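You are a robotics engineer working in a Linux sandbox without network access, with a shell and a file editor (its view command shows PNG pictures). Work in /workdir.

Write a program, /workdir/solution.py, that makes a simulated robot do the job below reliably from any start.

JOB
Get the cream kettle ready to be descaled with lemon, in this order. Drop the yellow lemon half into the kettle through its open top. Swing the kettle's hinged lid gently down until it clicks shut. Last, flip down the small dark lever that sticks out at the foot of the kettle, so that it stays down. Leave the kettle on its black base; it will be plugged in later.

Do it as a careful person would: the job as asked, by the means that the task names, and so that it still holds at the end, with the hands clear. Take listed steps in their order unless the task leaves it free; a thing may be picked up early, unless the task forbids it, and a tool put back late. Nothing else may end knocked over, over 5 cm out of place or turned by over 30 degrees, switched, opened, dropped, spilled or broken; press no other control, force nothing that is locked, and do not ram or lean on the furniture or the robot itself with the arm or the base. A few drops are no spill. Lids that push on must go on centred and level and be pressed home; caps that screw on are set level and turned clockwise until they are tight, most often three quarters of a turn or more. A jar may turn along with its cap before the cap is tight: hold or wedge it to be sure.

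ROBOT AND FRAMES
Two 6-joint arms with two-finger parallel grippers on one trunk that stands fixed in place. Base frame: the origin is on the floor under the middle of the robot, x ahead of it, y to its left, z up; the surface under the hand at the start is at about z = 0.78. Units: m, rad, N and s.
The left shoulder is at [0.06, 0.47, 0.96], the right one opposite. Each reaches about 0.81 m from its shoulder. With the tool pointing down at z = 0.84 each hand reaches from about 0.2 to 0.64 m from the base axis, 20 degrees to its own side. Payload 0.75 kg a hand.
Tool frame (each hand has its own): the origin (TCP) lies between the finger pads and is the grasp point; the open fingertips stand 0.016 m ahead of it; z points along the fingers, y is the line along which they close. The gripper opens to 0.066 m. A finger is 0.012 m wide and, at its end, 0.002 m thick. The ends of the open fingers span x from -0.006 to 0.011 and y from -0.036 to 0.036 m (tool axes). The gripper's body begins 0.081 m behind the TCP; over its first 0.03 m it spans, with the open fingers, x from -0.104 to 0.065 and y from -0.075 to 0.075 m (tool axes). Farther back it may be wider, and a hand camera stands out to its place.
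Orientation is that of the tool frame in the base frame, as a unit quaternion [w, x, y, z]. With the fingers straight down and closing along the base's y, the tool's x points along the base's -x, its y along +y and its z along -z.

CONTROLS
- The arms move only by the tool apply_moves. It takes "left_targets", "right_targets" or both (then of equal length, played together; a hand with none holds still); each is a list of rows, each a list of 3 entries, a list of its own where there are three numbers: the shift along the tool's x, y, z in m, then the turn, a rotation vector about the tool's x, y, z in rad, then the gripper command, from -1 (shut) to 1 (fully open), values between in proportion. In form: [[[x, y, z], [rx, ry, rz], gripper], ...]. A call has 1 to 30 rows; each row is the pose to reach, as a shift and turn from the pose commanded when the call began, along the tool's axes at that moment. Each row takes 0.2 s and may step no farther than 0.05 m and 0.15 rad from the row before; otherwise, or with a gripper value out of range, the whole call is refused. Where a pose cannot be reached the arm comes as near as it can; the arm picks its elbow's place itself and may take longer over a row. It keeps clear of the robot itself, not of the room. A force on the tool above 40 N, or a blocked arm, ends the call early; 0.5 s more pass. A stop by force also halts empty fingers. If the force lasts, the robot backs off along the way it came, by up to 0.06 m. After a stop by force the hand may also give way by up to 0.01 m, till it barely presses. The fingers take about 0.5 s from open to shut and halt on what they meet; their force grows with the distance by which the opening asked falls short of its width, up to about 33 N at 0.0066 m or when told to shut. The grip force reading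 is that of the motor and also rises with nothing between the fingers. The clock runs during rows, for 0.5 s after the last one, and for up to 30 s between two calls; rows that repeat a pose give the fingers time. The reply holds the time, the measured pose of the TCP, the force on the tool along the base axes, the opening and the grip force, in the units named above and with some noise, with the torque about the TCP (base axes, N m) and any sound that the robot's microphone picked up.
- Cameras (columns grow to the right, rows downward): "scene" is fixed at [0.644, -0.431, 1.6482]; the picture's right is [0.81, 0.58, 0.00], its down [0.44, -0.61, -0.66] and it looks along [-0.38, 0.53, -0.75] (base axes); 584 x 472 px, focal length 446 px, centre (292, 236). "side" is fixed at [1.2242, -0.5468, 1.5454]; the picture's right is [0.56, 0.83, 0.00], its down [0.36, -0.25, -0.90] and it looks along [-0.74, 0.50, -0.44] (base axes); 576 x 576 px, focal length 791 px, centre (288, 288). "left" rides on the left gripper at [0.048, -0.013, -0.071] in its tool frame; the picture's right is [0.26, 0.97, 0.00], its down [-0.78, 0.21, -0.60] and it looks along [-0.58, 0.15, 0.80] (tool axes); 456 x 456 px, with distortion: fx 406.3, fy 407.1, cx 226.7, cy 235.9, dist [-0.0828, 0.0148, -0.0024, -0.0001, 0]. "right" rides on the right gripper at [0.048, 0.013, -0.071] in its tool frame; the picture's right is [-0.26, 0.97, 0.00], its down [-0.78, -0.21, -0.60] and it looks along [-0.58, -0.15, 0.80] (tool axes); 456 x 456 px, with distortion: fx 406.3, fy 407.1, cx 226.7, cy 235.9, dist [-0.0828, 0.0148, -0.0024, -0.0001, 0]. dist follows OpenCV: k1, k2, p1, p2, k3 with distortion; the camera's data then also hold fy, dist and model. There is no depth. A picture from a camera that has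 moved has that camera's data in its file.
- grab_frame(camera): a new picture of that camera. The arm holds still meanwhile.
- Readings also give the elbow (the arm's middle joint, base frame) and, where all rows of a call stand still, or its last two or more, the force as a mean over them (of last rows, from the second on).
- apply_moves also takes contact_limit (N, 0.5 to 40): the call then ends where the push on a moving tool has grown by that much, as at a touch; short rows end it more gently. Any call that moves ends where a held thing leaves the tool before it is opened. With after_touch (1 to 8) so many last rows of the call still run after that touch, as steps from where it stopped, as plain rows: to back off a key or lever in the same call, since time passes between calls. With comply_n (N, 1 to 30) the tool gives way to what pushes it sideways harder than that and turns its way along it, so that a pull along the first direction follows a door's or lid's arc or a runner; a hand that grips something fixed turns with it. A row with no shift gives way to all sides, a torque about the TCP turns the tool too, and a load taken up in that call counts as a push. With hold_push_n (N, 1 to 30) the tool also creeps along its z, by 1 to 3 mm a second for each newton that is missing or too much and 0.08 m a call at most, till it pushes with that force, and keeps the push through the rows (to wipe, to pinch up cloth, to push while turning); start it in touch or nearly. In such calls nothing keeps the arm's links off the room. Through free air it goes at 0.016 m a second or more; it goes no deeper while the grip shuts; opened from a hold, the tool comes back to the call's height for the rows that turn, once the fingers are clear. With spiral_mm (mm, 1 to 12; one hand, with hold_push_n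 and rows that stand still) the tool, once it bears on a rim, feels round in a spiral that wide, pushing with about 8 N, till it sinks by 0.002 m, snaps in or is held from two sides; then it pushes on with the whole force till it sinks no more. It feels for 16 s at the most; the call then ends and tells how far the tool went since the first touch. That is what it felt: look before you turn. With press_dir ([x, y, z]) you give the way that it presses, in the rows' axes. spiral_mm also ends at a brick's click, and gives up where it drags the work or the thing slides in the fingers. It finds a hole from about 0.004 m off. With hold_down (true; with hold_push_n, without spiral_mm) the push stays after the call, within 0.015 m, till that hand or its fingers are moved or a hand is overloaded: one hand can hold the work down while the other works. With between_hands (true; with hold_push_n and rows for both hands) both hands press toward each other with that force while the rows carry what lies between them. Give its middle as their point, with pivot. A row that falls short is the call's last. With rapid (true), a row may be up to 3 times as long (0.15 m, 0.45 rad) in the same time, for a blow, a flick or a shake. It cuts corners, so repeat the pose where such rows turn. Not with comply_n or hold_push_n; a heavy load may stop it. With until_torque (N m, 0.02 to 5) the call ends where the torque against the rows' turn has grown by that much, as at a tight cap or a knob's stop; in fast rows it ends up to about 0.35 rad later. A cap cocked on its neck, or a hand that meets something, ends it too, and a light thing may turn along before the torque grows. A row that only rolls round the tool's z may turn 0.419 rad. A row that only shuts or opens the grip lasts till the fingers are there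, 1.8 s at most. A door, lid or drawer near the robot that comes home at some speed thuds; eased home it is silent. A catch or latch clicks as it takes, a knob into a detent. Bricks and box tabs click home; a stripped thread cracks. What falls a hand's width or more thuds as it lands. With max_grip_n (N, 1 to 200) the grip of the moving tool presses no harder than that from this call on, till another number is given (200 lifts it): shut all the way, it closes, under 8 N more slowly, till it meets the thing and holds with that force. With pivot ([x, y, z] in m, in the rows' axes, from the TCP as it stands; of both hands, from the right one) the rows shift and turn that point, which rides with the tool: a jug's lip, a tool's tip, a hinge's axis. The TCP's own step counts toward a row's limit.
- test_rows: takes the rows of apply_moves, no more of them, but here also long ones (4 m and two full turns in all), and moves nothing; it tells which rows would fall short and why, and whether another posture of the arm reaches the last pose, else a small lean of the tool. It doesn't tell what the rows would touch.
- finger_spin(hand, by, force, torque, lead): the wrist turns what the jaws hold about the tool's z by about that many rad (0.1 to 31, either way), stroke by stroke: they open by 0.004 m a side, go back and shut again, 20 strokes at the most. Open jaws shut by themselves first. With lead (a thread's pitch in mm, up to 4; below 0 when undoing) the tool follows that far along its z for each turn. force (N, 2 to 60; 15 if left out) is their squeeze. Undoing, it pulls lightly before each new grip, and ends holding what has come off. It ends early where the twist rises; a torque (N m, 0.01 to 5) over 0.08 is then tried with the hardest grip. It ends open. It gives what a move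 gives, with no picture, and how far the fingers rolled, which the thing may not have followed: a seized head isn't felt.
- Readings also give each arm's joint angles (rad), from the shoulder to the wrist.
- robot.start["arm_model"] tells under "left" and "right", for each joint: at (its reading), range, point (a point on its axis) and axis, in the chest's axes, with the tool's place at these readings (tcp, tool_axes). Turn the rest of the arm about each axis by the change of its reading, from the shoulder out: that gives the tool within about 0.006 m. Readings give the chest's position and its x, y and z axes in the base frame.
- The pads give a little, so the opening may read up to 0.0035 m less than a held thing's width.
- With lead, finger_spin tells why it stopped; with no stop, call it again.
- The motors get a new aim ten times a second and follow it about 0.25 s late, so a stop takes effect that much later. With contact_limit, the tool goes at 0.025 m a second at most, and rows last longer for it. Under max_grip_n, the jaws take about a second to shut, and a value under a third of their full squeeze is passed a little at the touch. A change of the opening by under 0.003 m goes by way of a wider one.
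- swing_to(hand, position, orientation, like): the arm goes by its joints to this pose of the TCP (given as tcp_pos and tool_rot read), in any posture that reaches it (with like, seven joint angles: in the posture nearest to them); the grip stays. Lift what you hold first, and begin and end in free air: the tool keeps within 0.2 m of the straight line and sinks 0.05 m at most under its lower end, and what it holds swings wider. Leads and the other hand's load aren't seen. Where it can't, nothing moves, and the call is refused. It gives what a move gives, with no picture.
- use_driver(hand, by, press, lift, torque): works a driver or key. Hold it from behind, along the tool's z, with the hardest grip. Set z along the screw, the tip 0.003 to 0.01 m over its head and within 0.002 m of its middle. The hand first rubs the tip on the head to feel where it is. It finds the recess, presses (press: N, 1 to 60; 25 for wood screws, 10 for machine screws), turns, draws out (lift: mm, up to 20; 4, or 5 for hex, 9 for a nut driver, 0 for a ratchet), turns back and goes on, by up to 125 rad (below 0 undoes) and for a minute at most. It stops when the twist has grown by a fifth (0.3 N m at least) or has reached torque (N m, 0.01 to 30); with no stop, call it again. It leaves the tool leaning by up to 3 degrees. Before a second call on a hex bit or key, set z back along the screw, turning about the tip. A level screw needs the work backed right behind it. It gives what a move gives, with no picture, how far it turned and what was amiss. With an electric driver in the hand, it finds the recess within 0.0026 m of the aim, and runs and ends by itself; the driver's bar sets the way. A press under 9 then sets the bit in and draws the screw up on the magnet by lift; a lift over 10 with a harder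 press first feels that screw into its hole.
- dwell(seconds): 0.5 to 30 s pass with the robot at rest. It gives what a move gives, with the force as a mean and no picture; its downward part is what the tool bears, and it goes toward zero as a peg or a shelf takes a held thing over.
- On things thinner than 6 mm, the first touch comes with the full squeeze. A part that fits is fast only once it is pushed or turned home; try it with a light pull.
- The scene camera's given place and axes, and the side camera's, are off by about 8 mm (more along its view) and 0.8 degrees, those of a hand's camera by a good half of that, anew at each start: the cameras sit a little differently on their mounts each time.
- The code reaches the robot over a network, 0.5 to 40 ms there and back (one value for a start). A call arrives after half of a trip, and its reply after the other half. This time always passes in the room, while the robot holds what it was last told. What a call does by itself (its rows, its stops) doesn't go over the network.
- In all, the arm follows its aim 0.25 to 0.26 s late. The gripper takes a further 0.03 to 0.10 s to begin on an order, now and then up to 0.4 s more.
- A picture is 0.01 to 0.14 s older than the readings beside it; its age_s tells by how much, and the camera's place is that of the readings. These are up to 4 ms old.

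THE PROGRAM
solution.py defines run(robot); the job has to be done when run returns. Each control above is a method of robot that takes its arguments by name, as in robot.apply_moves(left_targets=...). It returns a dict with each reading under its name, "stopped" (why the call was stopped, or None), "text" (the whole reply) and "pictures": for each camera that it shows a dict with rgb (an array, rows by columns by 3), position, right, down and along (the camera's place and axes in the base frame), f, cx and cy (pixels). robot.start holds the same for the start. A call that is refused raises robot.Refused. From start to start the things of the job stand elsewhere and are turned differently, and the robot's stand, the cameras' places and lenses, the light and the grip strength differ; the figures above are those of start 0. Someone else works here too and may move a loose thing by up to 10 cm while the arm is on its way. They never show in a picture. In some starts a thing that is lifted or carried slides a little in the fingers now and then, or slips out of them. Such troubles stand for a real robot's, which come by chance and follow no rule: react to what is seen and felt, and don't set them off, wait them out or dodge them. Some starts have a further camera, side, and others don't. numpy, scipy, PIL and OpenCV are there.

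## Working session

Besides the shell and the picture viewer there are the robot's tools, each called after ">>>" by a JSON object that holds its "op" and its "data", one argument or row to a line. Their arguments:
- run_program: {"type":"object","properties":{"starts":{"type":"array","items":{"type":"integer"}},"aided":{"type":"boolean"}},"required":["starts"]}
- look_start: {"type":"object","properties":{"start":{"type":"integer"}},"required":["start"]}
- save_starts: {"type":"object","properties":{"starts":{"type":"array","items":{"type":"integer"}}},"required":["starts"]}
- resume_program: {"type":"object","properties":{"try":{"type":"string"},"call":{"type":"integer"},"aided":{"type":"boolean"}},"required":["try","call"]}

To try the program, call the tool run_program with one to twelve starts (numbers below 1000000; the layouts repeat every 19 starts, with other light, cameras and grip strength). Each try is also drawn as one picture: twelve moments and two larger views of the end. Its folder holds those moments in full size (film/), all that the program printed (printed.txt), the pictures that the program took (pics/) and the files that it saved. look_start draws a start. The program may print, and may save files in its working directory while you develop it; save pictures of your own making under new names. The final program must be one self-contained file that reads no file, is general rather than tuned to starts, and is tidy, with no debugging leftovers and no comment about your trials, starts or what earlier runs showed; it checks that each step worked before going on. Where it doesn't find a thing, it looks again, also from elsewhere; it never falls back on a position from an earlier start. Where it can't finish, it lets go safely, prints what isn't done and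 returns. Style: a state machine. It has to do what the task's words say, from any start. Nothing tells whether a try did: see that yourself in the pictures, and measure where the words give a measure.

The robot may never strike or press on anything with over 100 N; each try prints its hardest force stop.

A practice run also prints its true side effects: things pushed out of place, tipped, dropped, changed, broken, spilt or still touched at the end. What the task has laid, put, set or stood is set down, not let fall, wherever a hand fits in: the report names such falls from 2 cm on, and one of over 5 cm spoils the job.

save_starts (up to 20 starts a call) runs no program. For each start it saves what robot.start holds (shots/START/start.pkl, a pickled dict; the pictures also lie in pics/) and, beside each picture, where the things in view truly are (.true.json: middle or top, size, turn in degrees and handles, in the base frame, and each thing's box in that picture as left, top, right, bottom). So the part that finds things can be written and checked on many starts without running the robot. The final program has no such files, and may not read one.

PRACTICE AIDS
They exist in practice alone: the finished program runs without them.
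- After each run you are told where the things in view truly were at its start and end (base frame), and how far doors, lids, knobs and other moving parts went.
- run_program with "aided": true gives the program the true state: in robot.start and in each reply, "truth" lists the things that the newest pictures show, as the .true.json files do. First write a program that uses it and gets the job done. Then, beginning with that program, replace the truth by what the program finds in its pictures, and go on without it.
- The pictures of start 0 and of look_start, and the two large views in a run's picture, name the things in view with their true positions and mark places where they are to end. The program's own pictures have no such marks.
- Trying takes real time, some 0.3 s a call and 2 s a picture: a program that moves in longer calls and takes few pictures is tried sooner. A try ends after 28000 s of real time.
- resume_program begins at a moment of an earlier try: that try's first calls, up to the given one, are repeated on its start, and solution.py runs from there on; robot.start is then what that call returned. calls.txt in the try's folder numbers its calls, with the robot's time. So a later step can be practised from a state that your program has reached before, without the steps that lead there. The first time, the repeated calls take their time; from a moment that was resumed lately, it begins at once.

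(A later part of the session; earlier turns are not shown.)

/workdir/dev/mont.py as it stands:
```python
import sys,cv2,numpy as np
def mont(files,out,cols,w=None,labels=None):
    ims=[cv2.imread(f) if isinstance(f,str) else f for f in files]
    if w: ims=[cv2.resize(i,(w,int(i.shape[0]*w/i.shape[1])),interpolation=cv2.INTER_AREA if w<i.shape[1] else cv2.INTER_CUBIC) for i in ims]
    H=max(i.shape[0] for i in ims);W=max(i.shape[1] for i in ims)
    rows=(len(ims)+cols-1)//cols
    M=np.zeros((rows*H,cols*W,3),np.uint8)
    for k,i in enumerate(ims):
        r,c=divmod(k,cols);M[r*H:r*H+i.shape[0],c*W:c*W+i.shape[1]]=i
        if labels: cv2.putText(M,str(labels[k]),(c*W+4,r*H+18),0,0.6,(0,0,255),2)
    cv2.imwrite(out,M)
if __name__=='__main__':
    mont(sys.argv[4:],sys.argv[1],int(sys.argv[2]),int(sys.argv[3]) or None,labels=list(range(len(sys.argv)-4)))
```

```bash
cd /workdir; cat src/30_job.py; cat dev/build.sh; cat dev/wrap.py
```

```text
# ----------------------------------------------------------------------- job

class State(Enum):
    FIND_KETTLE = auto()
    FIND_LEMON = auto()
    REACH_LEMON = auto()
    GRASP_LEMON = auto()
    CARRY_LEMON = auto()
    DROP_LEMON = auto()
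    CHECK_LEMON = auto()
    CHECK_LID = auto()
    GRASP_KNOB = auto()
    SWING_LID = auto()
    CHECK_LEVER = auto()
    PRESS_LEVER = auto()
    RECOVER = auto()
    FINISH = auto()


Step = namedtuple("Step", "entry undone")

STEPS = (Step(State.FIND_LEMON, "the lemon is not in the kettle"),
         Step(State.CHECK_LID, "the lid is not shut"),
         Step(State.CHECK_LEVER, "the lever is not down"))
MOST_VISITS = 10

# Points in the tool frame, grip forces in N, and the openings that a held thing gives.
FINGERTIPS = np.array([0.0035, 0, 0.016])
LEMON_HOVER, LEMON_NEAR = np.array([-0.045, 0, 0.125]), np.array([-0.012, 0, 0.052])
KNOB_PINCH, KNOB_NEAR, KNOB_FAR = (np.array([0.003, 0, 0.0085 + gap]) for gap in (0, 0.015, 0.04))
PRESS_POINT = np.array([0.0084, 0, 0.016])
LEMON_GRIP, LEMON_WIDTHS = 14, (0.02, 0.06)
KNOB_GRIP, KNOB_WIDTHS = 5, (0.015, 0.028)
KNOB_OPENING = 0.046
TIP_HEIGHT = 0.004


class Job:
    """The state machine. Each state is a method that gives the next state."""

    def __init__(self, robot):
        self.robot = robot
        self.arms = [Arm(robot, "left"), Arm(robot, "right")]
        self.cameras = {name: View(picture).camera for name, picture in robot.start["pictures"].items()
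                        if name not in ("left", "right")}
        self.kettle = self.lemon = self.picked_at = self.trouble = None
        self.dropped_in = False
        self.steps_done = 0
        self.visits = Counter()

    def run(self):
        state = State.FIND_KETTLE
        while state is not State.FINISH and self.visits[state] < MOST_VISITS:
            self.visits[state] += 1
            try:
                state = getattr(self, state.name.lower())()
            except (Setback, self.robot.Refused) as trouble:
                print(f"{state.name}: {trouble}")
                self.trouble, state = trouble, State.RECOVER
        self.finish()

    def next_step(self):
        self.steps_done += 1
        for arm in self.arms:
            arm.clicks = 0
        return STEPS[self.steps_done].entry if self.steps_done < len(STEPS) else State.FINISH

    # Looking, and choosing an arm

    def fixed_views(self):
        return {name: (View(self.robot.grab_frame(camera=name)["pictures"][name]), camera)
                for name, camera in self.cameras.items()}

    def surveys(self):
        """Ever more views of the counter: as things are, with the arms aside, then from the hands."""
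        yield self.fixed_views()
        for arm in self.arms:
            arm.park(self.kettle)
        yield self.fixed_views()
        for arm, place in itertools.product(self.arms, ((0.2, 35), (0.3, 60), (0.4, 45), (0.36, 15))):
            self.engage(arm).travel(arm.lookout(*place), self.kettle)
            yield {arm.side: arm.look()}

    def engage(self, arm):
        """Make this the working arm, and park the other."""
        for other in self.arms:
            if other is not arm:
                other.park(self.kettle)
        self.arm = arm
        return arm

    def assign(self, routes_for, near, kettle, with_fingers=True):
        """The arm nearest to a point that can follow one of routes_for(arm), and that route."""
        for arm in sorted(self.arms, key=lambda arm: np.linalg.norm(arm.shoulder - near)):
            route = arm.choose(routes_for(arm), kettle, with_fingers=with_fingers)
            if route is not None:
                return self.engage(arm), route
        raise Setback("neither hand can get there")

    def overlook(self, rolled, without=()):
        """Sight the whole kettle with the working hand, from a new angle after each setback."""
        arm = self.arm
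        azimuth = arm.bearing_to(self.kettle.foot) + (0, 8, -8)[self.visits[State.RECOVER] % 3]
        if rolled:
            goal = shifted(stance(self.kettle.foot, azimuth, 62, -150 * arm.outward), 0.36, 0.18)
        else:
            goal = shifted(stance(self.kettle.foot, azimuth, 15), 0.34, 0.23)
        if not arm.mount_known:
            arm.find_mount(self.kettle)
        arm.travel(goal, self.kettle)
        return arm.sight(self.kettle, 0.016, 2.8, without)

    def find_kettle(self):
        angles = (self.kettle.lid, self.kettle.lever) if self.kettle else (LID_OPEN, 0.0)
        for views in self.surveys():
            fits = {name: search_kettle(*seen, *angles) for name, seen in views.items()}
            frames = {name: frame for name, (frame, quality) in fits.items() if quality > GOOD_FIT}
            if frames:
                best = frames[max(frames, key=lambda name: fits[name][1])]
                frames = {name: frame for name, frame in frames.items() if np.abs(frame - best).max() < 0.1}
                mean = np.mean(list(frames.values()), axis=0)
                self.kettle = Kettle(pose(turn("z", bearing(mean[:3, 0])), mean[:3, 3]), *angles)
                for name in frames.keys() & self.cameras.keys():
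                    self.cameras[name] = self.kettle.frame @ inverse(frames[name]) @ self.cameras[name]
                return STEPS[self.steps_done].entry
        print("The kettle is nowhere in sight.")
        return State.FINISH

    # The lemon

    def lemons_outside(self, view, camera):
        return [(foot, blob) for foot, blob in find_lemons(view, camera)
                if not self.kettle.in_line_with_mouth(view, camera, blob)]

    def find_lemon(self):
        for views in self.surveys():
            found = [foot for seen in views.values() for foot, _ in self.lemons_outside(*seen)]
            if found:
                self.lemon, self.dropped_in = found[0], False
                return State.REACH_LEMON
        if self.dropped_in:
            return self.next_step()
        if self.picked_at is not None and self.visits[State.CHECK_LEMON] < 2:
            return State.CHECK_LEMON
        print("The lemon is nowhere in sight.")
        return State.FINISH

    def at_lemon(self, angles, held_at):
        return stance(self.lemon + TIP_HEIGHT * UP, *angles, held_at)

    def grasps(self, arm):
        """Routes down to the lemon. With the hand rolled over, its camera looks straight down on it."""
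        for roll, tilt, swerve in itertools.product((-180, 0), (20, 32, 45), (-20, -35, -55, -75, 0, 25, 50)):
            angles = arm.bearing_to(self.lemon) + swerve * arm.outward, tilt, roll * arm.outward
            yield [self.at_lemon(angles, held_at) for held_at in (LEMON_HOVER, LEMON_NEAR, FINGERTIPS)]

    def spot_lemon(self):
        """Correct the lemon's place from the hand's view. Gives by how much, or None if it isn't seen."""
        view, camera = self.arm.look()
        found = self.lemons_outside(view, camera)
        if not found:
            return None
        foot, blob = found[0]
        if blob.whole:
            foot = fit_lemon(view, camera, foot, blob)
        rise = foot[2] - COUNTER_Z
        before, self.lemon = self.lemon, np.r_[foot[:2], COUNTER_Z + (0.7 * rise if abs(rise) < 0.012 else 0)]
        return np.linalg.norm((self.lemon - before)[:2])

    def reach_lemon(self):
        sighted = None
        for _ in range(4):
            arm, route = self.assign(self.grasps, self.lemon, self.kettle)
            if arm is not sighted:
                self.overlook(rolled=route[0][5] != 0)
                sighted = arm
            arm.travel(route[0], self.kettle)
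            change = self.spot_lemon()
            if change is None:
                break
            if change < 0.025:
                return State.GRASP_LEMON
        return State.FIND_LEMON

    def grasp_lemon(self):
        arm = self.arm
        angles = arm.at[3:]
        arm.follow([self.at_lemon(angles, LEMON_NEAR)], STEADY)
        change = self.spot_lemon()
        if change is None or change > 0.015:
            arm.withdraw(0.08, 0.02)
            return State.FIND_LEMON if change is None else State.REACH_LEMON
        self.picked_at = self.at_lemon(angles, FINGERTIPS)
        arm.creep_to(shifted(self.picked_at, up=0.022), 0.004)
        arm.creep_to(self.picked_at, 0.004)
        arm.relax()
        arm.grip(0, LEMON_GRIP)
        if not arm.holds(LEMON_WIDTHS):
            raise Setback("the fingers missed the lemon")
        arm.withdraw(0.05, 0.0)
        return State.CARRY_LEMON

    def drops(self):
        """Routes that bring the fingertips just over the kettle's open top, clear of its lid."""
        arm, kettle = self.arm, self.kettle
        point = kettle.mouth + 0.006 * heading(kettle.facing)
        for height, tilt, swerve in itertools.product((0.03, 0.045), (42, 50, 58, 66, 74), (-12, -20, 0)):
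            azimuth = arm.bearing_to(point) + swerve * arm.outward
            over = stance(point + height * UP, azimuth, tilt, self.picked_at[5], FINGERTIPS)
            yield [shifted(over, 0.04, 0.13), shifted(over, 0.015, 0.03), over]

    def carry_lemon(self):
        arm = self.arm
        route = arm.choose(self.drops(), self.kettle)
        if route is None:
            raise Setback("the hand can't get over the kettle")
        arm.travel(route[0], self.kettle, STEADY)
        arm.step_to(route[0], 0.4)
        arm.follow(route[1:], STEADY)
        arm.creep_to(route[-1], 0.005)
        return State.DROP_LEMON

    def drop_lemon(self):
        arm = self.arm
        if not arm.holds(LEMON_WIDTHS):
            raise Setback("the lemon has left the fingers")
        view, camera = arm.look()
        self.dropped_in = any(self.kettle.in_line_with_mouth(view, camera, blob) for blob in view.yellow_blobs())
        arm.grip(FULL_OPENING)
        return State.CHECK_LEMON

    def peeks(self, arm):
        """Stances in which the hand's camera looks down into the kettle."""
        for back, up, tilt in ((0.04, 0.12, 50), (0.055, 0.125, 58), (0.068, 0.13, 64)):
            azimuth = arm.bearing_to(self.kettle.foot) - 12 * arm.outward
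            at = stance(self.kettle.mouth, azimuth, tilt, -175 * arm.outward, arm.mount[:3, 3])
            yield [shifted(at, up, back)]

    def check_lemon(self):
        arm = self.arm
        route = arm.choose(self.peeks(arm), self.kettle)
        if route is not None:
            arm.travel(route[0], self.kettle, STEADY)
            if self.kettle.shows_lemon(*arm.sight(self.kettle, 0.008, 2)):
                return self.next_step()
        return State.FIND_LEMON

    # The lid

    def at_knob(self, angle, angles, held_at=KNOB_PINCH):
        return stance(self.kettle.knob(angle), *angles, held_at)

    def swings(self, arm):
        """Routes along the knob's arc, with the fingers closing along the hinge, or nearly."""
        for swerve, tilt in ((0, 55), (6, 55), (6, 60), (12, 60), (18, 60), (-8, 55), (-16, 55)):
            angles = self.kettle.facing + swerve * arm.outward, tilt, 0
            yield [self.at_knob(angle, angles) for angle in np.linspace(self.kettle.lid, 0, 5)]

    def assign_lid(self):
        behind = self.kettle.foot - 0.2 * heading(self.kettle.facing)
        return self.assign(self.swings, behind, Kettle(self.kettle.frame, lid=0), with_fingers=False)

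    def check_lid(self):
        kettle = self.kettle
        arm, _ = self.assign_lid()
        if not self.visits[State.GRASP_KNOB]:
            self.overlook(rolled=False)
            return State.GRASP_KNOB
        seen = self.overlook(rolled=False, without=(LID, KNOB))
        angles = [*range(12), *range(12, 80, 2), LID_OPEN]
        kettle.lid, _ = kettle.likeliest(*seen, (LID, KNOB), [(angle, kettle.lever) for angle in angles])
        if kettle.lid > LID_OPEN - 5:
            kettle.lid = LID_OPEN
        if kettle.lid <= 4 and (arm.clicks or self.visits[State.SWING_LID] > 1):
            kettle.lid = 0.0
            return self.next_step()
        return State.GRASP_KNOB

    def grasp_knob(self):
        kettle = self.kettle
        arm, route = self.assign_lid()
        angles = route[0][3:]
        arm.travel(shifted(route[0], 0.025, 0.15), kettle)
        arm.sight(kettle, 0.012, 2.8)
        arm.follow([self.at_knob(kettle.lid, angles, KNOB_FAR)], STEADY)
        arm.sight(kettle, 0.005, 0.7)
        arm.grip(KNOB_OPENING)
        arm.creep_to(self.at_knob(kettle.lid, angles, KNOB_NEAR), 0.003)
        arm.sight(kettle, 0.003, 0.4)
        arm.creep_to(route[0])
        arm.relax()
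        arm.grip(0, KNOB_GRIP)
        if not arm.holds(KNOB_WIDTHS):
            raise Setback("the fingers missed the knob")
        return State.SWING_LID

    def swing_lid(self):
        arm, kettle = self.arm, self.kettle
        pinch = apply(arm.tool, KNOB_PINCH)
        angle = min(range(int(LID_OPEN) + 1), key=lambda angle: np.linalg.norm(kettle.knob(angle) - pinch))
        arm.at = np.r_[arm.tool[:3, 3], arm.at[3:]]
        offset = arm.at[:3] - kettle.knob(angle)
        arm.clicks = 0
        while angle > -7 and arm.holds(KNOB_WIDTHS) and not (arm.clicks and angle < 10):
            angle -= 6 if angle > 12 else 2
            arm.step_to(stance(kettle.knob(angle) + offset, *arm.at[3:]))
        kettle.lid = 0.0
        arm.relax()
        self.let_go()
        return State.CHECK_LID

    # The lever

    def presses(self, arm):
        """Routes from a stance that shows the lever to one with the fingertips on it."""
        inward = self.kettle.facing + LEVER_BEARING - 180
        for swerve, tilt in itertools.product((0, -15, 15, -30, 30), (45, 55)):
            press = stance(self.kettle.paddle(0), inward + swerve, tilt, 0, PRESS_POINT)
            yield [shifted(press, 0.06, 0.09), shifted(press, 0.03, 0.045), press]

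    def check_lever(self):
        kettle = self.kettle
        arm, route = self.assign(self.presses, kettle.paddle(0), kettle, with_fingers=False)
        arm.travel(route[0], kettle)
        seen = arm.sight(kettle, 0.012, 2.8, without=(LEVER,))
        _, angle = kettle.likeliest(*seen, (LEVER,), [(kettle.lid, angle) for angle in range(-2, 18)])
        if angle > LEVER_DOWN / 2 and (arm.clicks or self.visits[State.PRESS_LEVER] > 1):
            kettle.lever = LEVER_DOWN
            return self.next_step()
        kettle.lever = LEVER_DOWN if angle > LEVER_DOWN / 2 else 0.0
        return State.PRESS_LEVER

    def press_lever(self):
        kettle = self.kettle
        arm, (_, near, press) = self.assign(self.presses, kettle.paddle(0), kettle, with_fingers=False)
        arm.follow([near], STEADY)
        arm.sight(kettle, 0.005, 1)
        arm.grip(0, KNOB_GRIP)
        arm.follow([shifted(press, 0.02, 0.005)], STEADY)
        arm.creep_to(shifted(press, up=0.008), 0.002)
        arm.clicks = 0
        for depth in np.arange(0, 0.025, 0.003):
            arm.step_to(shifted(press, up=-depth), share=np.array([0.5, 0.5, 0]))
            if arm.clicks:
                break
        arm.withdraw(0.05, 0.01)
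        arm.grip(FULL_OPENING)
        return State.CHECK_LEVER

    # Setbacks and the end

    def holds_lemon(self):
        return self.steps_done == 0 and self.arm.holds(LEMON_WIDTHS)

    def let_go(self):
        """Open the working hand and draw it away from what it was at."""
        arm = self.arm
        if self.steps_done < 2:
            arm.grip(KNOB_OPENING if self.steps_done == 1 else FULL_OPENING)
        if arm.at[2] < TRAVEL_Z - 0.03:
            arm.withdraw(0.05, 0.05 * np.sin(np.radians(arm.at[4])))
        arm.grip(FULL_OPENING)

    def recover(self):
        if self.holds_lemon():
            return State.CARRY_LEMON
        if self.steps_done == 1 and self.arm.holds(KNOB_WIDTHS):
            return State.SWING_LID
        self.let_go()
        if isinstance(self.trouble, KettleLost) or self.kettle is None:
            self.arm.forget_errors()
            return State.FIND_KETTLE
        return STEPS[self.steps_done].entry

    def put_lemon_back(self):
        self.arm.travel(shifted(self.picked_at, up=0.06), self.kettle, STEADY)
        self.arm.creep_to(self.picked_at, 0.004)

    def finish(self):
        try:
            if self.holds_lemon():
                self.put_lemon_back()
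            if self.arm.opening < FULL_OPENING:
                self.let_go()
            for arm in self.arms:
                arm.park(self.kettle)
        except (Setback, self.robot.Refused) as trouble:
            print(f"The hands are not parked: {trouble}")
        for step in STEPS[self.steps_done:]:
            print(f"Not done: {step.undone}.")


def run(robot):
    Job(robot).run()
#!/bin/sh
cd /workdir
if [ "$1" = final ]; then cat src/10_vision.py src/20_motion.py src/30_job.py > solution.py
else cat src/10_vision.py src/20_motion.py src/30_job.py dev/wrap.py $1 > solution.py; fi
python -m py_compile solution.py && wc -l solution.py


# ======================= development logging (not part of the final program)
import json as _json, pickle as _pickle, traceback as _tb, time as _time
_LOG = open("log.txt", "w"); _REC = []; _N = [0]; _TRUTH = {}
def _log(*a): print(*a, file=_LOG, flush=True)
def _things(r):
    t = r.get("truth")
    if t is None: return {}
    return {x["name"]: x for x in (t if isinstance(t, list) else t["things"])}
class _Spy:
    def __init__(s, robot): s._r = robot; s.start = robot.start; s.Refused = robot.Refused; s.job = None; s.n = 0; s.maxF = 0; _TRUTH.update(_things(robot.start))
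    def __getattr__(s, name):
        f = getattr(s._r, name)
        def call(**kw):
            r = f(**kw); s.n += 1; _TRUTH.update(_things(r))
            extra = [l for l in r["text"].splitlines() if "heard" in l or "stop" in l]
            if name == "apply_moves":
                side = "left" if "left_targets" in kw else "right"
                a = [x for x in s.job.arms if x.side == side][0]
                s.maxF = max(s.maxF, np.linalg.norm(r[side + '_ft_force']))
                p = np.array(r[side + "_tcp_pos"]) + a.shift_error
                _log(f"{s.n:3d} t={r['time']:.1f} {side[0]} n={len(kw[side + '_targets'])} p={p.round(4)} miss={((p - a.at[:3]) * 1000).round(1)} lead={(a.lead * 1000).round(1)} ang={a.at[3:].round(0)} w={r[side + '_grip_width']} gf={r[side + '_grip_force']} F={r[side + '_ft_force']}", r["stopped"] or "", *extra)
            else:
                _log(f"{s.n:3d} {list(kw.values())}", *extra, *[f"{k.split()[-1]}={v.get('handles', [v['centre']])[0] if 'lid' in k else v['centre']}/{v.get('now', v.get('tilt'))}" for k, v in _things(r).items() if k in ('lemon half', 'kettle', 'kettle lid', 'kettle switch')])
                if name == "grab_frame": s.last_pic = r["pictures"][kw["camera"]]
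            return r
        return call
def _overlay(view, camera, edges, tag):
    im = cv2.resize(view.rgb[..., ::-1], None, fx=1.5, fy=1.5, interpolation=cv2.INTER_CUBIC)
    for p in view.project(camera, edges[:, :3]):
        if np.abs(p).max() < 2000: cv2.circle(im, tuple(int(v) for v in (p + 0.5) * 1.5), 1, (0, 0, 255), -1)
    _N[0] += 1; cv2.putText(im, tag, (4, 20), 0, 0.7, (0, 255, 0), 2); cv2.imwrite(f"fit{_N[0]:02d}.jpg", im)
_align = View.align
def _spy_align(self, camera, outline, about, sd, td):
    fit = _align(self, camera, outline, about, sd, td)
    d = fit.camera @ inverse(camera)
    _log(f"    fit{_N[0] + 1:02d} q={fit.quality:.2f} shift={((apply(d, about) - about) * 1000).round(1)} turn={Rotation.from_matrix(d[:3, :3]).as_rotvec(degrees=True).round(1)}")
    _REC.append(dict(n=_N[0] + 1, rgb=self.rgb, covered=self.covered, focal=self.focal, middle=self.middle, guess=camera, about=about, sd=sd, td=td, fit=tuple(fit), lid=_JOB[0].kettle and _JOB[0].kettle.lid, lever=_JOB[0].kettle and _JOB[0].kettle.lever))
    _overlay(self, fit.camera, outline(fit.camera[:3, 3]), f"{_STATE[0]} {fit.quality:.2f}")
    return fit
View.align = _spy_align
_fit_lemon = fit_lemon
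def fit_lemon(view, camera, foot, blob):
    r = _fit_lemon(view, camera, foot, blob); _log("    lemon ray", foot.round(4), "fit", r.round(4), "area", round(blob.area))
    _overlay(view, camera, r + LEMON_DOME, "lemon"); return r
_ys = yellow_share
def yellow_share(*a):
    r = _ys(*a); _log('    yellow share', round(r, 3)); return r
_lk = Kettle.likeliest
def _spy_lk(self, view, camera, parts, settings):
    r = _lk(self, view, camera, parts, settings); c = inverse(self.frame) @ camera; sup = []
    for st in settings:
        e = kettle_outline(c[:3, 3], *st); sup.append(view.support(c, e[np.isin(e[:, 10], parts)], least=20))
    _log('    likeliest', r, round(max(sup), 2), np.round(sup[:20], 2).tolist()); return r
Kettle.likeliest = _spy_lk
_sk = search_kettle
def search_kettle(*a):
    r = _sk(*a); _log('    search', r[0] is not None and r[0][:2, 3].round(3), round(r[1], 2)); return r
_STATE = [""]; _JOB = [None]; _TRAIL = []
def _wrap(name):
    f = getattr(Job, name)
    def g(self):
        _STATE[0] = name; _log("==", name); _TRAIL.append(name); return f(self)
    setattr(Job, name, g)
for _s in State: _wrap(_s.name.lower())
def run(robot):
    spy = _Spy(robot); job = spy.job = _JOB[0] = Job(spy)
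    try: job.run()
    except Exception: print(_tb.format_exc()[-1200:])
    _log('maxF', round(spy.maxF, 1)); print('maxF', round(spy.maxF, 1), end=' ')
    if job.kettle: _log("kettle", job.kettle.foot.round(4), round(job.kettle.facing, 1))
    print(" ".join(_TRAIL).replace("find_kettle find_lemon reach_lemon grasp_lemon carry_lemon drop_lemon check_lemon", "[LEMON]").replace("check_lid grasp_knob swing_lid check_lid", "[LID]").replace("check_lever press_lever check_lever finish", "[LEVER]")); _pickle.dump(_REC, open("fits.pkl", "wb"))
```

```bash
cd /workdir; cat runs/012_start204/printed.txt; grep -n "grasp_knob" runs/012_start204/log.txt; sed -n '/== check_lid/,/== check_lever/p' runs/012_start204/log.txt | cut -c1-260
```

```text
SWING_LID: the right arm stopped: stopped in row 3 (right hand): the held thing left the tool; the commanded pose is now the measured one
maxF 25.4 [LEMON] check_lid grasp_knob swing_lid recover check_lid [LEVER]
64:== grasp_knob
== check_lid
 35 t=62.3 l n=25 p=[0.3177 0.4237 1.1523] miss=[ 1.9 -1.1 -7.7] lead=[0. 0. 0.] ang=[-10.  10.   0.] w=0.0655 gf=0.0 F=[0.7, -1.9, -9.3] 
 36 t=63.7 r n=4 p=[ 0.3568 -0.4191  1.1576] miss=[ 1.6 -1.2 -2.4] lead=[0. 0. 0.] ang=[10. 30.  0.] w=0.0659 gf=0.0 F=[11.6, 1.0, 11.3] 
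 37 ['right']
 38 t=65.3 r n=5 p=[ 0.3999 -0.382   1.1588] miss=[ 2.  -2.6 -1.2] lead=[0. 0. 0.] ang=[15. 55.  0.] w=0.0659 gf=0.1 F=[11.9, 0.3, 10.0] 
 39 ['right']
 40 t=66.9 r n=5 p=[ 0.3785 -0.2868  1.1639] miss=[-1.7 -1.8  3.9] lead=[0. 0. 0.] ang=[30. 65.  0.] w=0.0659 gf=0.1 F=[1.5, 2.2, 8.6] 
 41 ['right']
 42 t=68.3 r n=4 p=[ 0.3105 -0.2628  1.1574] miss=[-2.1 -4.9 -2.6] lead=[0. 0. 0.] ang=[40. 45.  0.] w=0.0659 gf=0.0 F=[-6.1, -6.1, -12.5] 
 43 ['right']
    fit06 q=0.72 shift=[-4.5  1.1 -0.5] turn=[-0.3 -0.1  0.4]
 44 t=71.5 r n=5 p=[ 0.3059 -0.2188  1.1202] miss=[-1.7 -2.9  0.2] lead=[0. 0. 0.] ang=[46. 15.  0.] w=0.0659 gf=0.0 F=[-7.6, -10.6, -11.1] 
 45 ['right']
    fit07 q=0.56 shift=[4.9 6.5 2.9] turn=[-0.6 -2.6 -2.1]
== grasp_knob
 46 t=76.0 r n=9 p=[ 0.4635 -0.2805  1.1023] miss=[-2.6  0.1 -1.9] lead=[0. 0. 0.] ang=[89. 55.  0.] w=0.0659 gf=0.1 F=[-18.5, 1.2, -7.1] 
 47 ['right']
    fit08 q=0.62 shift=[-0.4 -1.5  1.2] turn=[ 0.3  1.  -1.7]
 48 t=81.5 r n=8 p=[ 0.4657 -0.1663  1.1019] miss=[-1.4 -2.9 -0.3] lead=[0. 0. 0.] ang=[89. 55.  0.] w=0.0659 gf=0.0 F=[-17.9, -7.6, -6.7] 
 49 ['right']
    fit09 q=0.62 shift=[-0.4 -3.1  1.6] turn=[0.3 0.2 0.2]
 50 t=84.6 r n=3 p=[ 0.4703 -0.1664  1.1039] miss=[ 3.1 -3.1  1.7] lead=[0. 0. 0.] ang=[89. 55.  0.] w=0.0461 gf=0.0 F=[-10.1, -4.4, -2.3] 
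 51 t=85.7 r n=3 p=[ 0.4676 -0.1573  1.096 ] miss=[ 0.4 -0.8 -1.4] lead=[-1.9  1.8 -0.7] ang=[89. 55.  0.] w=0.0461 gf=0.1 F=[8.9, 1.4, 4.9] 
 52 t=86.9 r n=3 p=[ 0.4655 -0.1501  1.0957] miss=[-1.8 -0.4  3.1] lead=[-1.9  1.8 -0.2] ang=[89. 55.  0.] w=0.0461 gf=0.1 F=[-1.6, -2.2, 2.2] 
 53 t=88.0 r n=3 p=[ 0.4667 -0.1437  1.0905] miss=[-0.7 -0.9  2.7] lead=[-1.   1.8 -2.1] ang=[89. 55.  0.] w=0.0461 gf=0.0 F=[-1.1, -1.9, 4.1] 
 54 ['right']
    fit10 q=0.64 shift=[-1.  -0.9  0.5] turn=[0.1 0.  0.1]
 55 t=90.7 r n=3 p=[ 0.4667 -0.1352  1.0862] miss=[-0.7  1.6  2.6] lead=[-1.   4.1 -3.3] ang=[89. 55.  0.] w=0.0461 gf=0.0 F=[2.0, -0.5, 5.5] 
 56 t=91.8 r n=3 p=[ 0.4674 -0.1303  1.081 ] miss=[-0.1  0.3  1.7] lead=[-1.   3.4 -4.8] ang=[89. 55.  0.] w=0.0461 gf=0.1 F=[3.6, -0.6, 6.0] 
 57 t=92.8 r n=2 p=[ 0.4662 -0.1302  1.0817] miss=[-1.3  0.4  2.4] lead=[0. 0. 3.] ang=[89. 55.  0.] w=0.0461 gf=0.0 F=[-17.5, -7.0, -7.1] 
 58 t=95.3 r n=3 p=[ 0.4673 -0.1311  1.0824] miss=[-0.2 -0.5  3.1] lead=[0. 0. 3.] ang=[89. 55.  0.] w=0.0236 gf=4.5 F=[-16.6, -5.0, -2.3] 
== swing_lid
 59 t=96.5 r n=3 p=[ 0.4676 -0.127   1.0829] miss=[ 0.2 -4.  -0.3] lead=[0. 0. 3.] ang=[89. 55.  0.] w=0.0235 gf=4.2 F=[-16.3, -10.5, -1.1] 
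 60 t=97.6 r n=3 p=[ 0.4675 -0.1172  1.0832] miss=[ 0.1 -2.4 -0. ] lead=[0.  2.6 3. ] ang=[89. 55.  0.] w=0.0235 gf=4.4 F=[-16.6, -10.5, -1.9] 
 61 t=98.8 r n=3 p=[ 0.4675 -0.108   1.0825] miss=[-0.  -1.3  0.1] lead=[0.  3.8 3. ] ang=[89. 55.  0.] w=0.0236 gf=4.5 F=[-17.5, -10.9, -3.1] 
 62 t=99.9 r n=3 p=[ 0.4677 -0.0998  1.0807] miss=[ 0.1 -1.   0. ] lead=[0.  4.2 3. ] ang=[89. 55.  0.] w=0.0234 gf=4.6 F=[-18.1, -11.6, -1.6] 
 63 t=101.6 r n=3 p=[ 0.466  -0.0899  1.0801] miss=[-1.7  1.1  2. ] lead=[0.  4.4 3. ] ang=[89. 55.  0.] w=0.0121 gf=0.0 F=[0.8, 0.1, 0.1] stopped in row 3 (right hand): the held thing left the tool; the commanded pose is now the measured one heard: click stop
== recover
 64 t=103.0 r n=3 p=[ 0.466  -0.09    1.0799] miss=[ 0.  -0.1 -0.2] lead=[0. 0. 0.] ang=[90. 55.  0.] w=0.0459 gf=0.0 F=[4.1, 1.3, 1.9] 
 65 t=104.5 r n=5 p=[ 0.4679 -0.1278  1.1143] miss=[  2.1   3.  -15.8] lead=[0. 0. 0.] ang=[90. 55.  0.] w=0.0459 gf=0.0 F=[-2.0, 0.2, -9.2] 
 66 t=105.9 r n=3 p=[ 0.4682 -0.129   1.1154] miss=[  2.4   1.8 -14.7] lead=[0. 0. 0.] ang=[90. 55.  0.] w=0.0659 gf=0.2 F=[-1.7, -0.4, -9.0] 
== check_lid
 67 t=108.0 r n=8 p=[ 0.3362 -0.2361  1.1171] miss=[ 4.1  0.6 -2.9] lead=[0. 0. 0.] ang=[54. 15.  0.] w=0.0659 gf=0.1 F=[13.1, 9.1, 7.4] 
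 68 ['right']
    fit11 q=0.55 shift=[ 0.9  0.9 -2.9] turn=[-0.5 -1.4  1.9]
    likeliest (0, 0.0) 0.42 [0.42, 0.38, 0.34, 0.32, 0.33, 0.31, 0.27, 0.23, 0.21, 0.18, 0.15, 0.12, 0.1, 0.1, 0.1, 0.13, 0.13, 0.09, 0.1, 0.08]
== check_lever
```

```bash
cd /workdir; cat runs/012_start207/printed.txt; sed -n '/== grasp_lemon/,/== check_lid/p' runs/012_start207/log.txt | cut -c1-240
```

```text
CARRY_LEMON: the left arm stopped: stopped in row 8 (left hand): the held thing left the tool; the commanded pose is now the measured one
REACH_LEMON: the left hand has no clear way
maxF 23.1 find_kettle find_lemon reach_lemon grasp_lemon carry_lemon recover find_lemon reach_lemon recover find_lemon reach_lemon grasp_lemon reach_lemon grasp_lemon carry_lemon drop_lemon check_lemon [LID] [LEVER]
== grasp_lemon
 18 t=34.6 l n=6 p=[0.3423 0.2388 0.8441] miss=[ 2.1 -0.9  2.8] lead=[0. 0. 0.] ang=[ -60.   20. -180.] w=0.066 gf=0.1 F=[1.3, -1.4, 6.7] 
 19 ['left']
    lemon ray [0.3442 0.2306 0.78  ] fit [0.3427 0.2314 0.7834] area 17805
 20 t=35.9 l n=3 p=[0.3422 0.2396 0.833 ] miss=[2.9 0.3 1.3] lead=[ 0.   0.5 -1.5] ang=[ -60.   20. -180.] w=0.066 gf=0.0 F=[2.4, -1.4, 5.9] 
 21 t=37.0 l n=3 p=[0.3399 0.24   0.8236] miss=[1.6 1.1 1.4] lead=[-1.7  0.5 -1.8] ang=[ -60.   20. -180.] w=0.066 gf=0.0 F=[1.8, -2.0, 7.4] 
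 22 t=38.3 l n=4 p=[0.3386 0.2393 0.8118] miss=[0.3 0.4 0.6] lead=[-2.3  0.3 -2.3] ang=[ -60.   20. -180.] w=0.066 gf=0.0 F=[1.8, -2.5, 7.1] 
 23 t=39.6 l n=4 p=[0.339  0.2391 0.8011] miss=[0.7 0.2 0.9] lead=[-2.3  0.3 -2.3] ang=[ -60.   20. -180.] w=0.066 gf=0.1 F=[1.5, -1.7, 6.7] 
 24 t=40.6 l n=2 p=[0.337  0.2406 0.8   ] miss=[-1.3  1.7 -0.2] lead=[0. 0. 3.] ang=[ -60.   20. -180.] w=0.066 gf=0.1 F=[-4.5, 2.3, -3.6] 
 25 t=42.3 l n=3 p=[0.3363 0.2414 0.8   ] miss=[-2.   2.5 -0.2] lead=[0. 0. 3.] ang=[ -60.   20. -180.] w=0.0463 gf=12.1 F=[-5.2, 3.3, -0.8] 
 26 t=43.6 l n=4 p=[0.335  0.2443 0.8394] miss=[ -3.3   5.4 -10.8] lead=[0. 0. 0.] ang=[ -60.   20. -180.] w=0.0463 gf=11.9 F=[1.0, -0.1, -11.2] 
== carry_lemon
 27 t=45.7 l n=17 p=[0.3448 0.1796 0.9268] miss=[ -15.5   98.8 -143.7] lead=[0. 0. 0.] ang=[ -68.   42. -180.] w=0.0122 gf=0.1 F=[2.1, -0.8, 6.6] stopped in row 8 (left hand): the held thing left the tool; the commanded pose is now the meas
== recover
 28 t=47.5 l n=3 p=[0.345  0.1808 0.925 ] miss=[ 0.2  1.2 -1.8] lead=[0. 0. 0.] ang=[ -63.   27. -181.] w=0.066 gf=0.1 F=[1.3, -2.1, 4.8] 
 29 t=49.0 l n=5 p=[0.3312 0.2033 0.961 ] miss=[ -3.4   3.3 -15.8] lead=[0. 0. 0.] ang=[ -63.   27. -181.] w=0.066 gf=0.0 F=[0.5, -1.2, -8.7] 
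 30 t=50.1 l n=3 p=[0.3318 0.2032 0.9617] miss=[ -2.8   3.2 -15.1] lead=[0. 0. 0.] ang=[ -63.   27. -181.] w=0.066 gf=0.0 F=[0.7, -1.2, -9.2] 
== find_lemon
 31 ['scene']
 32 ['side']
 33 t=55.8 l n=25 p=[0.3149 0.4267 1.1537] miss=[-1.3  1.8 -6.3] lead=[0. 0. 0.] ang=[-10.  10.   0.] w=0.066 gf=0.0 F=[-3.7, -0.8, -7.7] 
 34 ['scene']
 35 ['side']
 36 t=57.5 l n=5 p=[0.2261 0.3563 1.1565] miss=[ 2.1  0.9 -3.5] lead=[0. 0. 0.] ang=[-35.  10.   0.] w=0.066 gf=0.0 F=[8.9, -3.8, 6.9] 
 37 ['left']
== reach_lemon
== recover
 38 t=58.7 l n=3 p=[0.2259 0.3564 1.1563] miss=[ 1.9  1.  -3.7] lead=[0. 0. 0.] ang=[-35.  10.   0.] w=0.066 gf=0.1 F=[8.4, -3.0, 6.3] 
 39 t=59.8 l n=3 p=[0.2258 0.3565 1.1562] miss=[ 1.8  1.1 -3.8] lead=[0. 0. 0.] ang=[-35.  10.   0.] w=0.066 gf=0.0 F=[6.8, -3.1, 6.3] 
== find_lemon
 40 ['scene']
 41 ['side']
 42 t=61.5 l n=5 p=[0.3122 0.4276 1.1572] miss=[-4.   2.7 -2.8] lead=[0. 0. 0.] ang=[-10.  10.   0.] w=0.066 gf=0.1 F=[-8.4, 0.8, -9.2] 
 43 ['scene']
 44 ['side']
 45 t=63.2 l n=5 p=[0.2257 0.3544 1.1589] miss=[ 1.7 -1.  -1.1] lead=[0. 0. 0.] ang=[-35.  10.   0.] w=0.066 gf=0.0 F=[8.5, -4.2, 8.1] 
 46 ['left']
== reach_lemon
 47 t=68.2 l n=22 p=[0.3337 0.1057 1.1326] miss=[-2.1  1.6 -7.4] lead=[0. 0. 0.] ang=[ -64.   62. -150.] w=0.066 gf=0.1 F=[-8.3, 6.6, -2.4] 
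 48 ['left']
    fit05 q=0.66 shift=[ 1.3 -3.9  1.2] turn=[-0.2 -0.3  1.3]
 49 t=73.5 l n=9 p=[0.3767 0.15   0.9112] miss=[-1.3  5.1 -5.7] lead=[0. 0. 0.] ang=[ -66.   20. -180.] w=0.066 gf=0.1 F=[-10.3, 9.6, -1.5] 
 50 ['left']
    lemon ray [0.3786 0.1474 0.78  ] fit [0.3789 0.1471 0.8018] area 9933
== grasp_lemon
 51 t=75.3 l n=6 p=[0.3772 0.1547 0.8367] miss=[ 1.   1.6 -0.3] lead=[0. 0. 0.] ang=[ -66.   20. -180.] w=0.066 gf=0.2 F=[1.9, -2.8, 6.0] 
 52 ['left']
    lemon ray [0.3727 0.1595 0.78  ] fit [0.3631 0.1676 0.7397] area 10405
 53 t=77.1 l n=6 p=[0.3654 0.1762 0.8987] miss=[ -2.6   4.9 -18.3] lead=[0. 0. 0.] ang=[ -66.   20. -180.] w=0.066 gf=0.0 F=[-1.2, 0.2, -10.3] 
== reach_lemon
 54 t=79.5 l n=9 p=[0.3374 0.1058 1.1182] miss=[  1.7   1.7 -21.8] lead=[0. 0. 0.] ang=[ -64.   62. -150.] w=0.066 gf=0.1 F=[1.3, -1.4, -6.4] 
 55 ['left']
    fit08 q=0.71 shift=[-0.  -0.6  0.4] turn=[-0.1 -0.1  0.2]
 56 t=84.4 l n=9 p=[0.3609 0.1705 0.9136] miss=[-2.1  2.4 -3.3] lead=[0. 0. 0.] ang=[ -65.   20. -180.] w=0.066 gf=0.2 F=[-10.0, 7.8, -0.9] 
 57 ['left']
    lemon ray [0.3799 0.1457 0.78  ] fit [0.379  0.1468 0.7984] area 10560
 58 t=85.4 l n=2 p=[0.3775 0.1512 0.9135] miss=[-1.4  3.9 -3.4] lead=[0. 0. 0.] ang=[ -65.   20. -180.] w=0.066 gf=0.0 F=[-10.2, 10.1, -1.5] 
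 59 ['left']
    lemon ray [0.3793 0.1476 0.78  ] fit [0.3796 0.1475 0.8007] area 9656
== grasp_lemon
 60 t=87.2 l n=6 p=[0.3774 0.154  0.8359] miss=[ 0.5  0.6 -1.1] lead=[0. 0. 0.] ang=[ -65.   20. -180.] w=0.066 gf=0.0 F=[2.1, -2.8, 6.6] 
 61 ['left']
    lemon ray [0.378  0.1454 0.78  ] fit [0.3794 0.1454 0.8039] area 28348
 62 t=88.5 l n=3 p=[0.3777 0.1537 0.8283] miss=[ 1.4  0.3 -0.1] lead=[0.  0.  0.2] ang=[ -65.   20. -180.] w=0.066 gf=0.0 F=[1.8, -2.6, 6.4] 
 63 t=89.6 l n=3 p=[0.3765 0.1548 0.8195] miss=[ 0.7  1.4 -0.4] lead=[-0.4  0.   0.2] ang=[ -65.   20. -180.] w=0.066 gf=0.0 F=[1.3, -2.5, 6.2] 
 64 t=90.9 l n=4 p=[0.3768 0.1549 0.8083] miss=[ 1.   1.5 -0.6] lead=[-0.4 -0.5  0.2] ang=[ -65.   20. -180.] w=0.066 gf=0.1 F=[2.6, -2.2, 6.1] 
 65 t=92.2 l n=4 p=[0.3769 0.1544 0.8012] miss=[1.1 1.  3.3] lead=[-0.6 -1.   0.2] ang=[ -65.   20. -180.] w=0.066 gf=0.1 F=[0.2, 0.9, 15.4] 
 66 t=93.2 l n=2 p=[0.3769 0.1545 0.8011] miss=[1.1 1.1 3.2] lead=[0. 0. 3.] ang=[ -65.   20. -180.] w=0.066 gf=0.1 F=[-3.3, 3.0, 10.4] 
 67 t=95.3 l n=3 p=[0.3767 0.1545 0.8007] miss=[0.9 1.1 2.8] lead=[0. 0. 3.] ang=[ -65.   20. -180.] w=0.0439 gf=12.0 F=[-5.9, 3.5, 5.4] 
 68 t=96.7 l n=4 p=[0.3706 0.1614 0.8278] miss=[ -5.2   8.  -20.1] lead=[0. 0. 0.] ang=[ -65.   20. -180.] w=0.0438 gf=12.4 F=[1.8, -0.4, -9.2] 
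== carry_lemon
 69 t=100.8 l n=15 p=[0.3614 0.0811 1.0472] miss=[  1.1   0.2 -23.4] lead=[0. 0. 0.] ang=[ -68.   42. -180.] w=0.043 gf=12.5 F=[1.5, -0.5, -6.7] 
 70 t=101.7 l n=2 p=[0.3619 0.0812 1.056 ] miss=[  1.6   0.3 -14.6] lead=[-0.1  0.   9. ] ang=[ -68.   42. -180.] w=0.043 gf=12.8 F=[1.3, -0.1, -9.6] 
 71 t=104.1 l n=9 p=[ 0.4103 -0.0361  1.0293] miss=[ 1.   3.4 -1.3] lead=[-0.1  0.   9. ] ang=[ -68.   42. -180.] w=0.043 gf=12.8 F=[-12.8, 16.6, -6.1] 
 72 t=105.0 l n=2 p=[ 0.4098 -0.0386  1.0295] miss=[ 0.5  0.9 -1.1] lead=[-0.3 -2.1  9.4] ang=[ -68.   42. -180.] w=0.043 gf=12.4 F=[-13.6, 17.3, -7.1] 
== drop_lemon
 73 ['left']
 74 t=106.4 l n=3 p=[ 0.4101 -0.0391  1.031 ] miss=[0.8 0.4 0.4] lead=[-0.3 -2.1  9.4] ang=[ -68.   42. -180.] w=0.0659 gf=0.0 F=[-13.6, 15.7, -5.2]  heard: thud
== check_lemon
 75 t=107.8 l n=4 p=[ 0.4041 -0.0449  0.9998] miss=[  3.6   0.1 -28.2] lead=[0. 0. 0.] ang=[ -68.   50. -175.] w=0.0659 gf=0.0 F=[12.9, -15.2, 0.2] 
 76 ['left']
    fit12 q=0.50 shift=[-0.9 -0.5 -0.6] turn=[ 0.2 -0.2 -0.1]
    yellow share 0.118
== check_lid
```

```bash
cd /workdir; export OMP_NUM_THREADS=1; python dev/mont.py viz/m.png 3 500 runs/012_start204/fit09.jpg runs/012_start204/fit10.jpg runs/012_start204/fit11.jpg runs/012_start207/fit06.jpg runs/012_start207/fit07.jpg runs/012_start207/fit11.jpg; ls runs/012_start204 runs/012_start204/film; cat runs/012_start204/calls.txt | sed -n 55,68p | cut -c1-200
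```

```text
runs/012_start204:
calls.txt
film
film.png
fit01.jpg
fit02.jpg
fit03.jpg
fit04.jpg
fit05.jpg
fit06.jpg
fit07.jpg
fit08.jpg
fit09.jpg
fit10.jpg
fit11.jpg
fit12.jpg
fit13.jpg
fit14.jpg
fits.pkl
log.txt
pics
printed.txt
solution.py

runs/012_start204/film:
00_0s.png
01_12s.png
02_27s.png
03_38s.png
04_50s.png
05_68s.png
06_76s.png
07_87s.png
08_99s.png
09_115s.png
10_133s.png
11_145s.png
55 90.7 s apply_moves
56 91.8 s apply_moves
57 92.8 s apply_moves
58 95.3 s apply_moves
59 96.5 s apply_moves
60 97.6 s apply_moves
61 98.8 s apply_moves
62 99.9 s apply_moves
63 101.6 s apply_moves
64 103.0 s apply_moves
65 104.5 s apply_moves
66 105.9 s apply_moves
67 108.0 s apply_moves
68 108.1 s grab_frame
```

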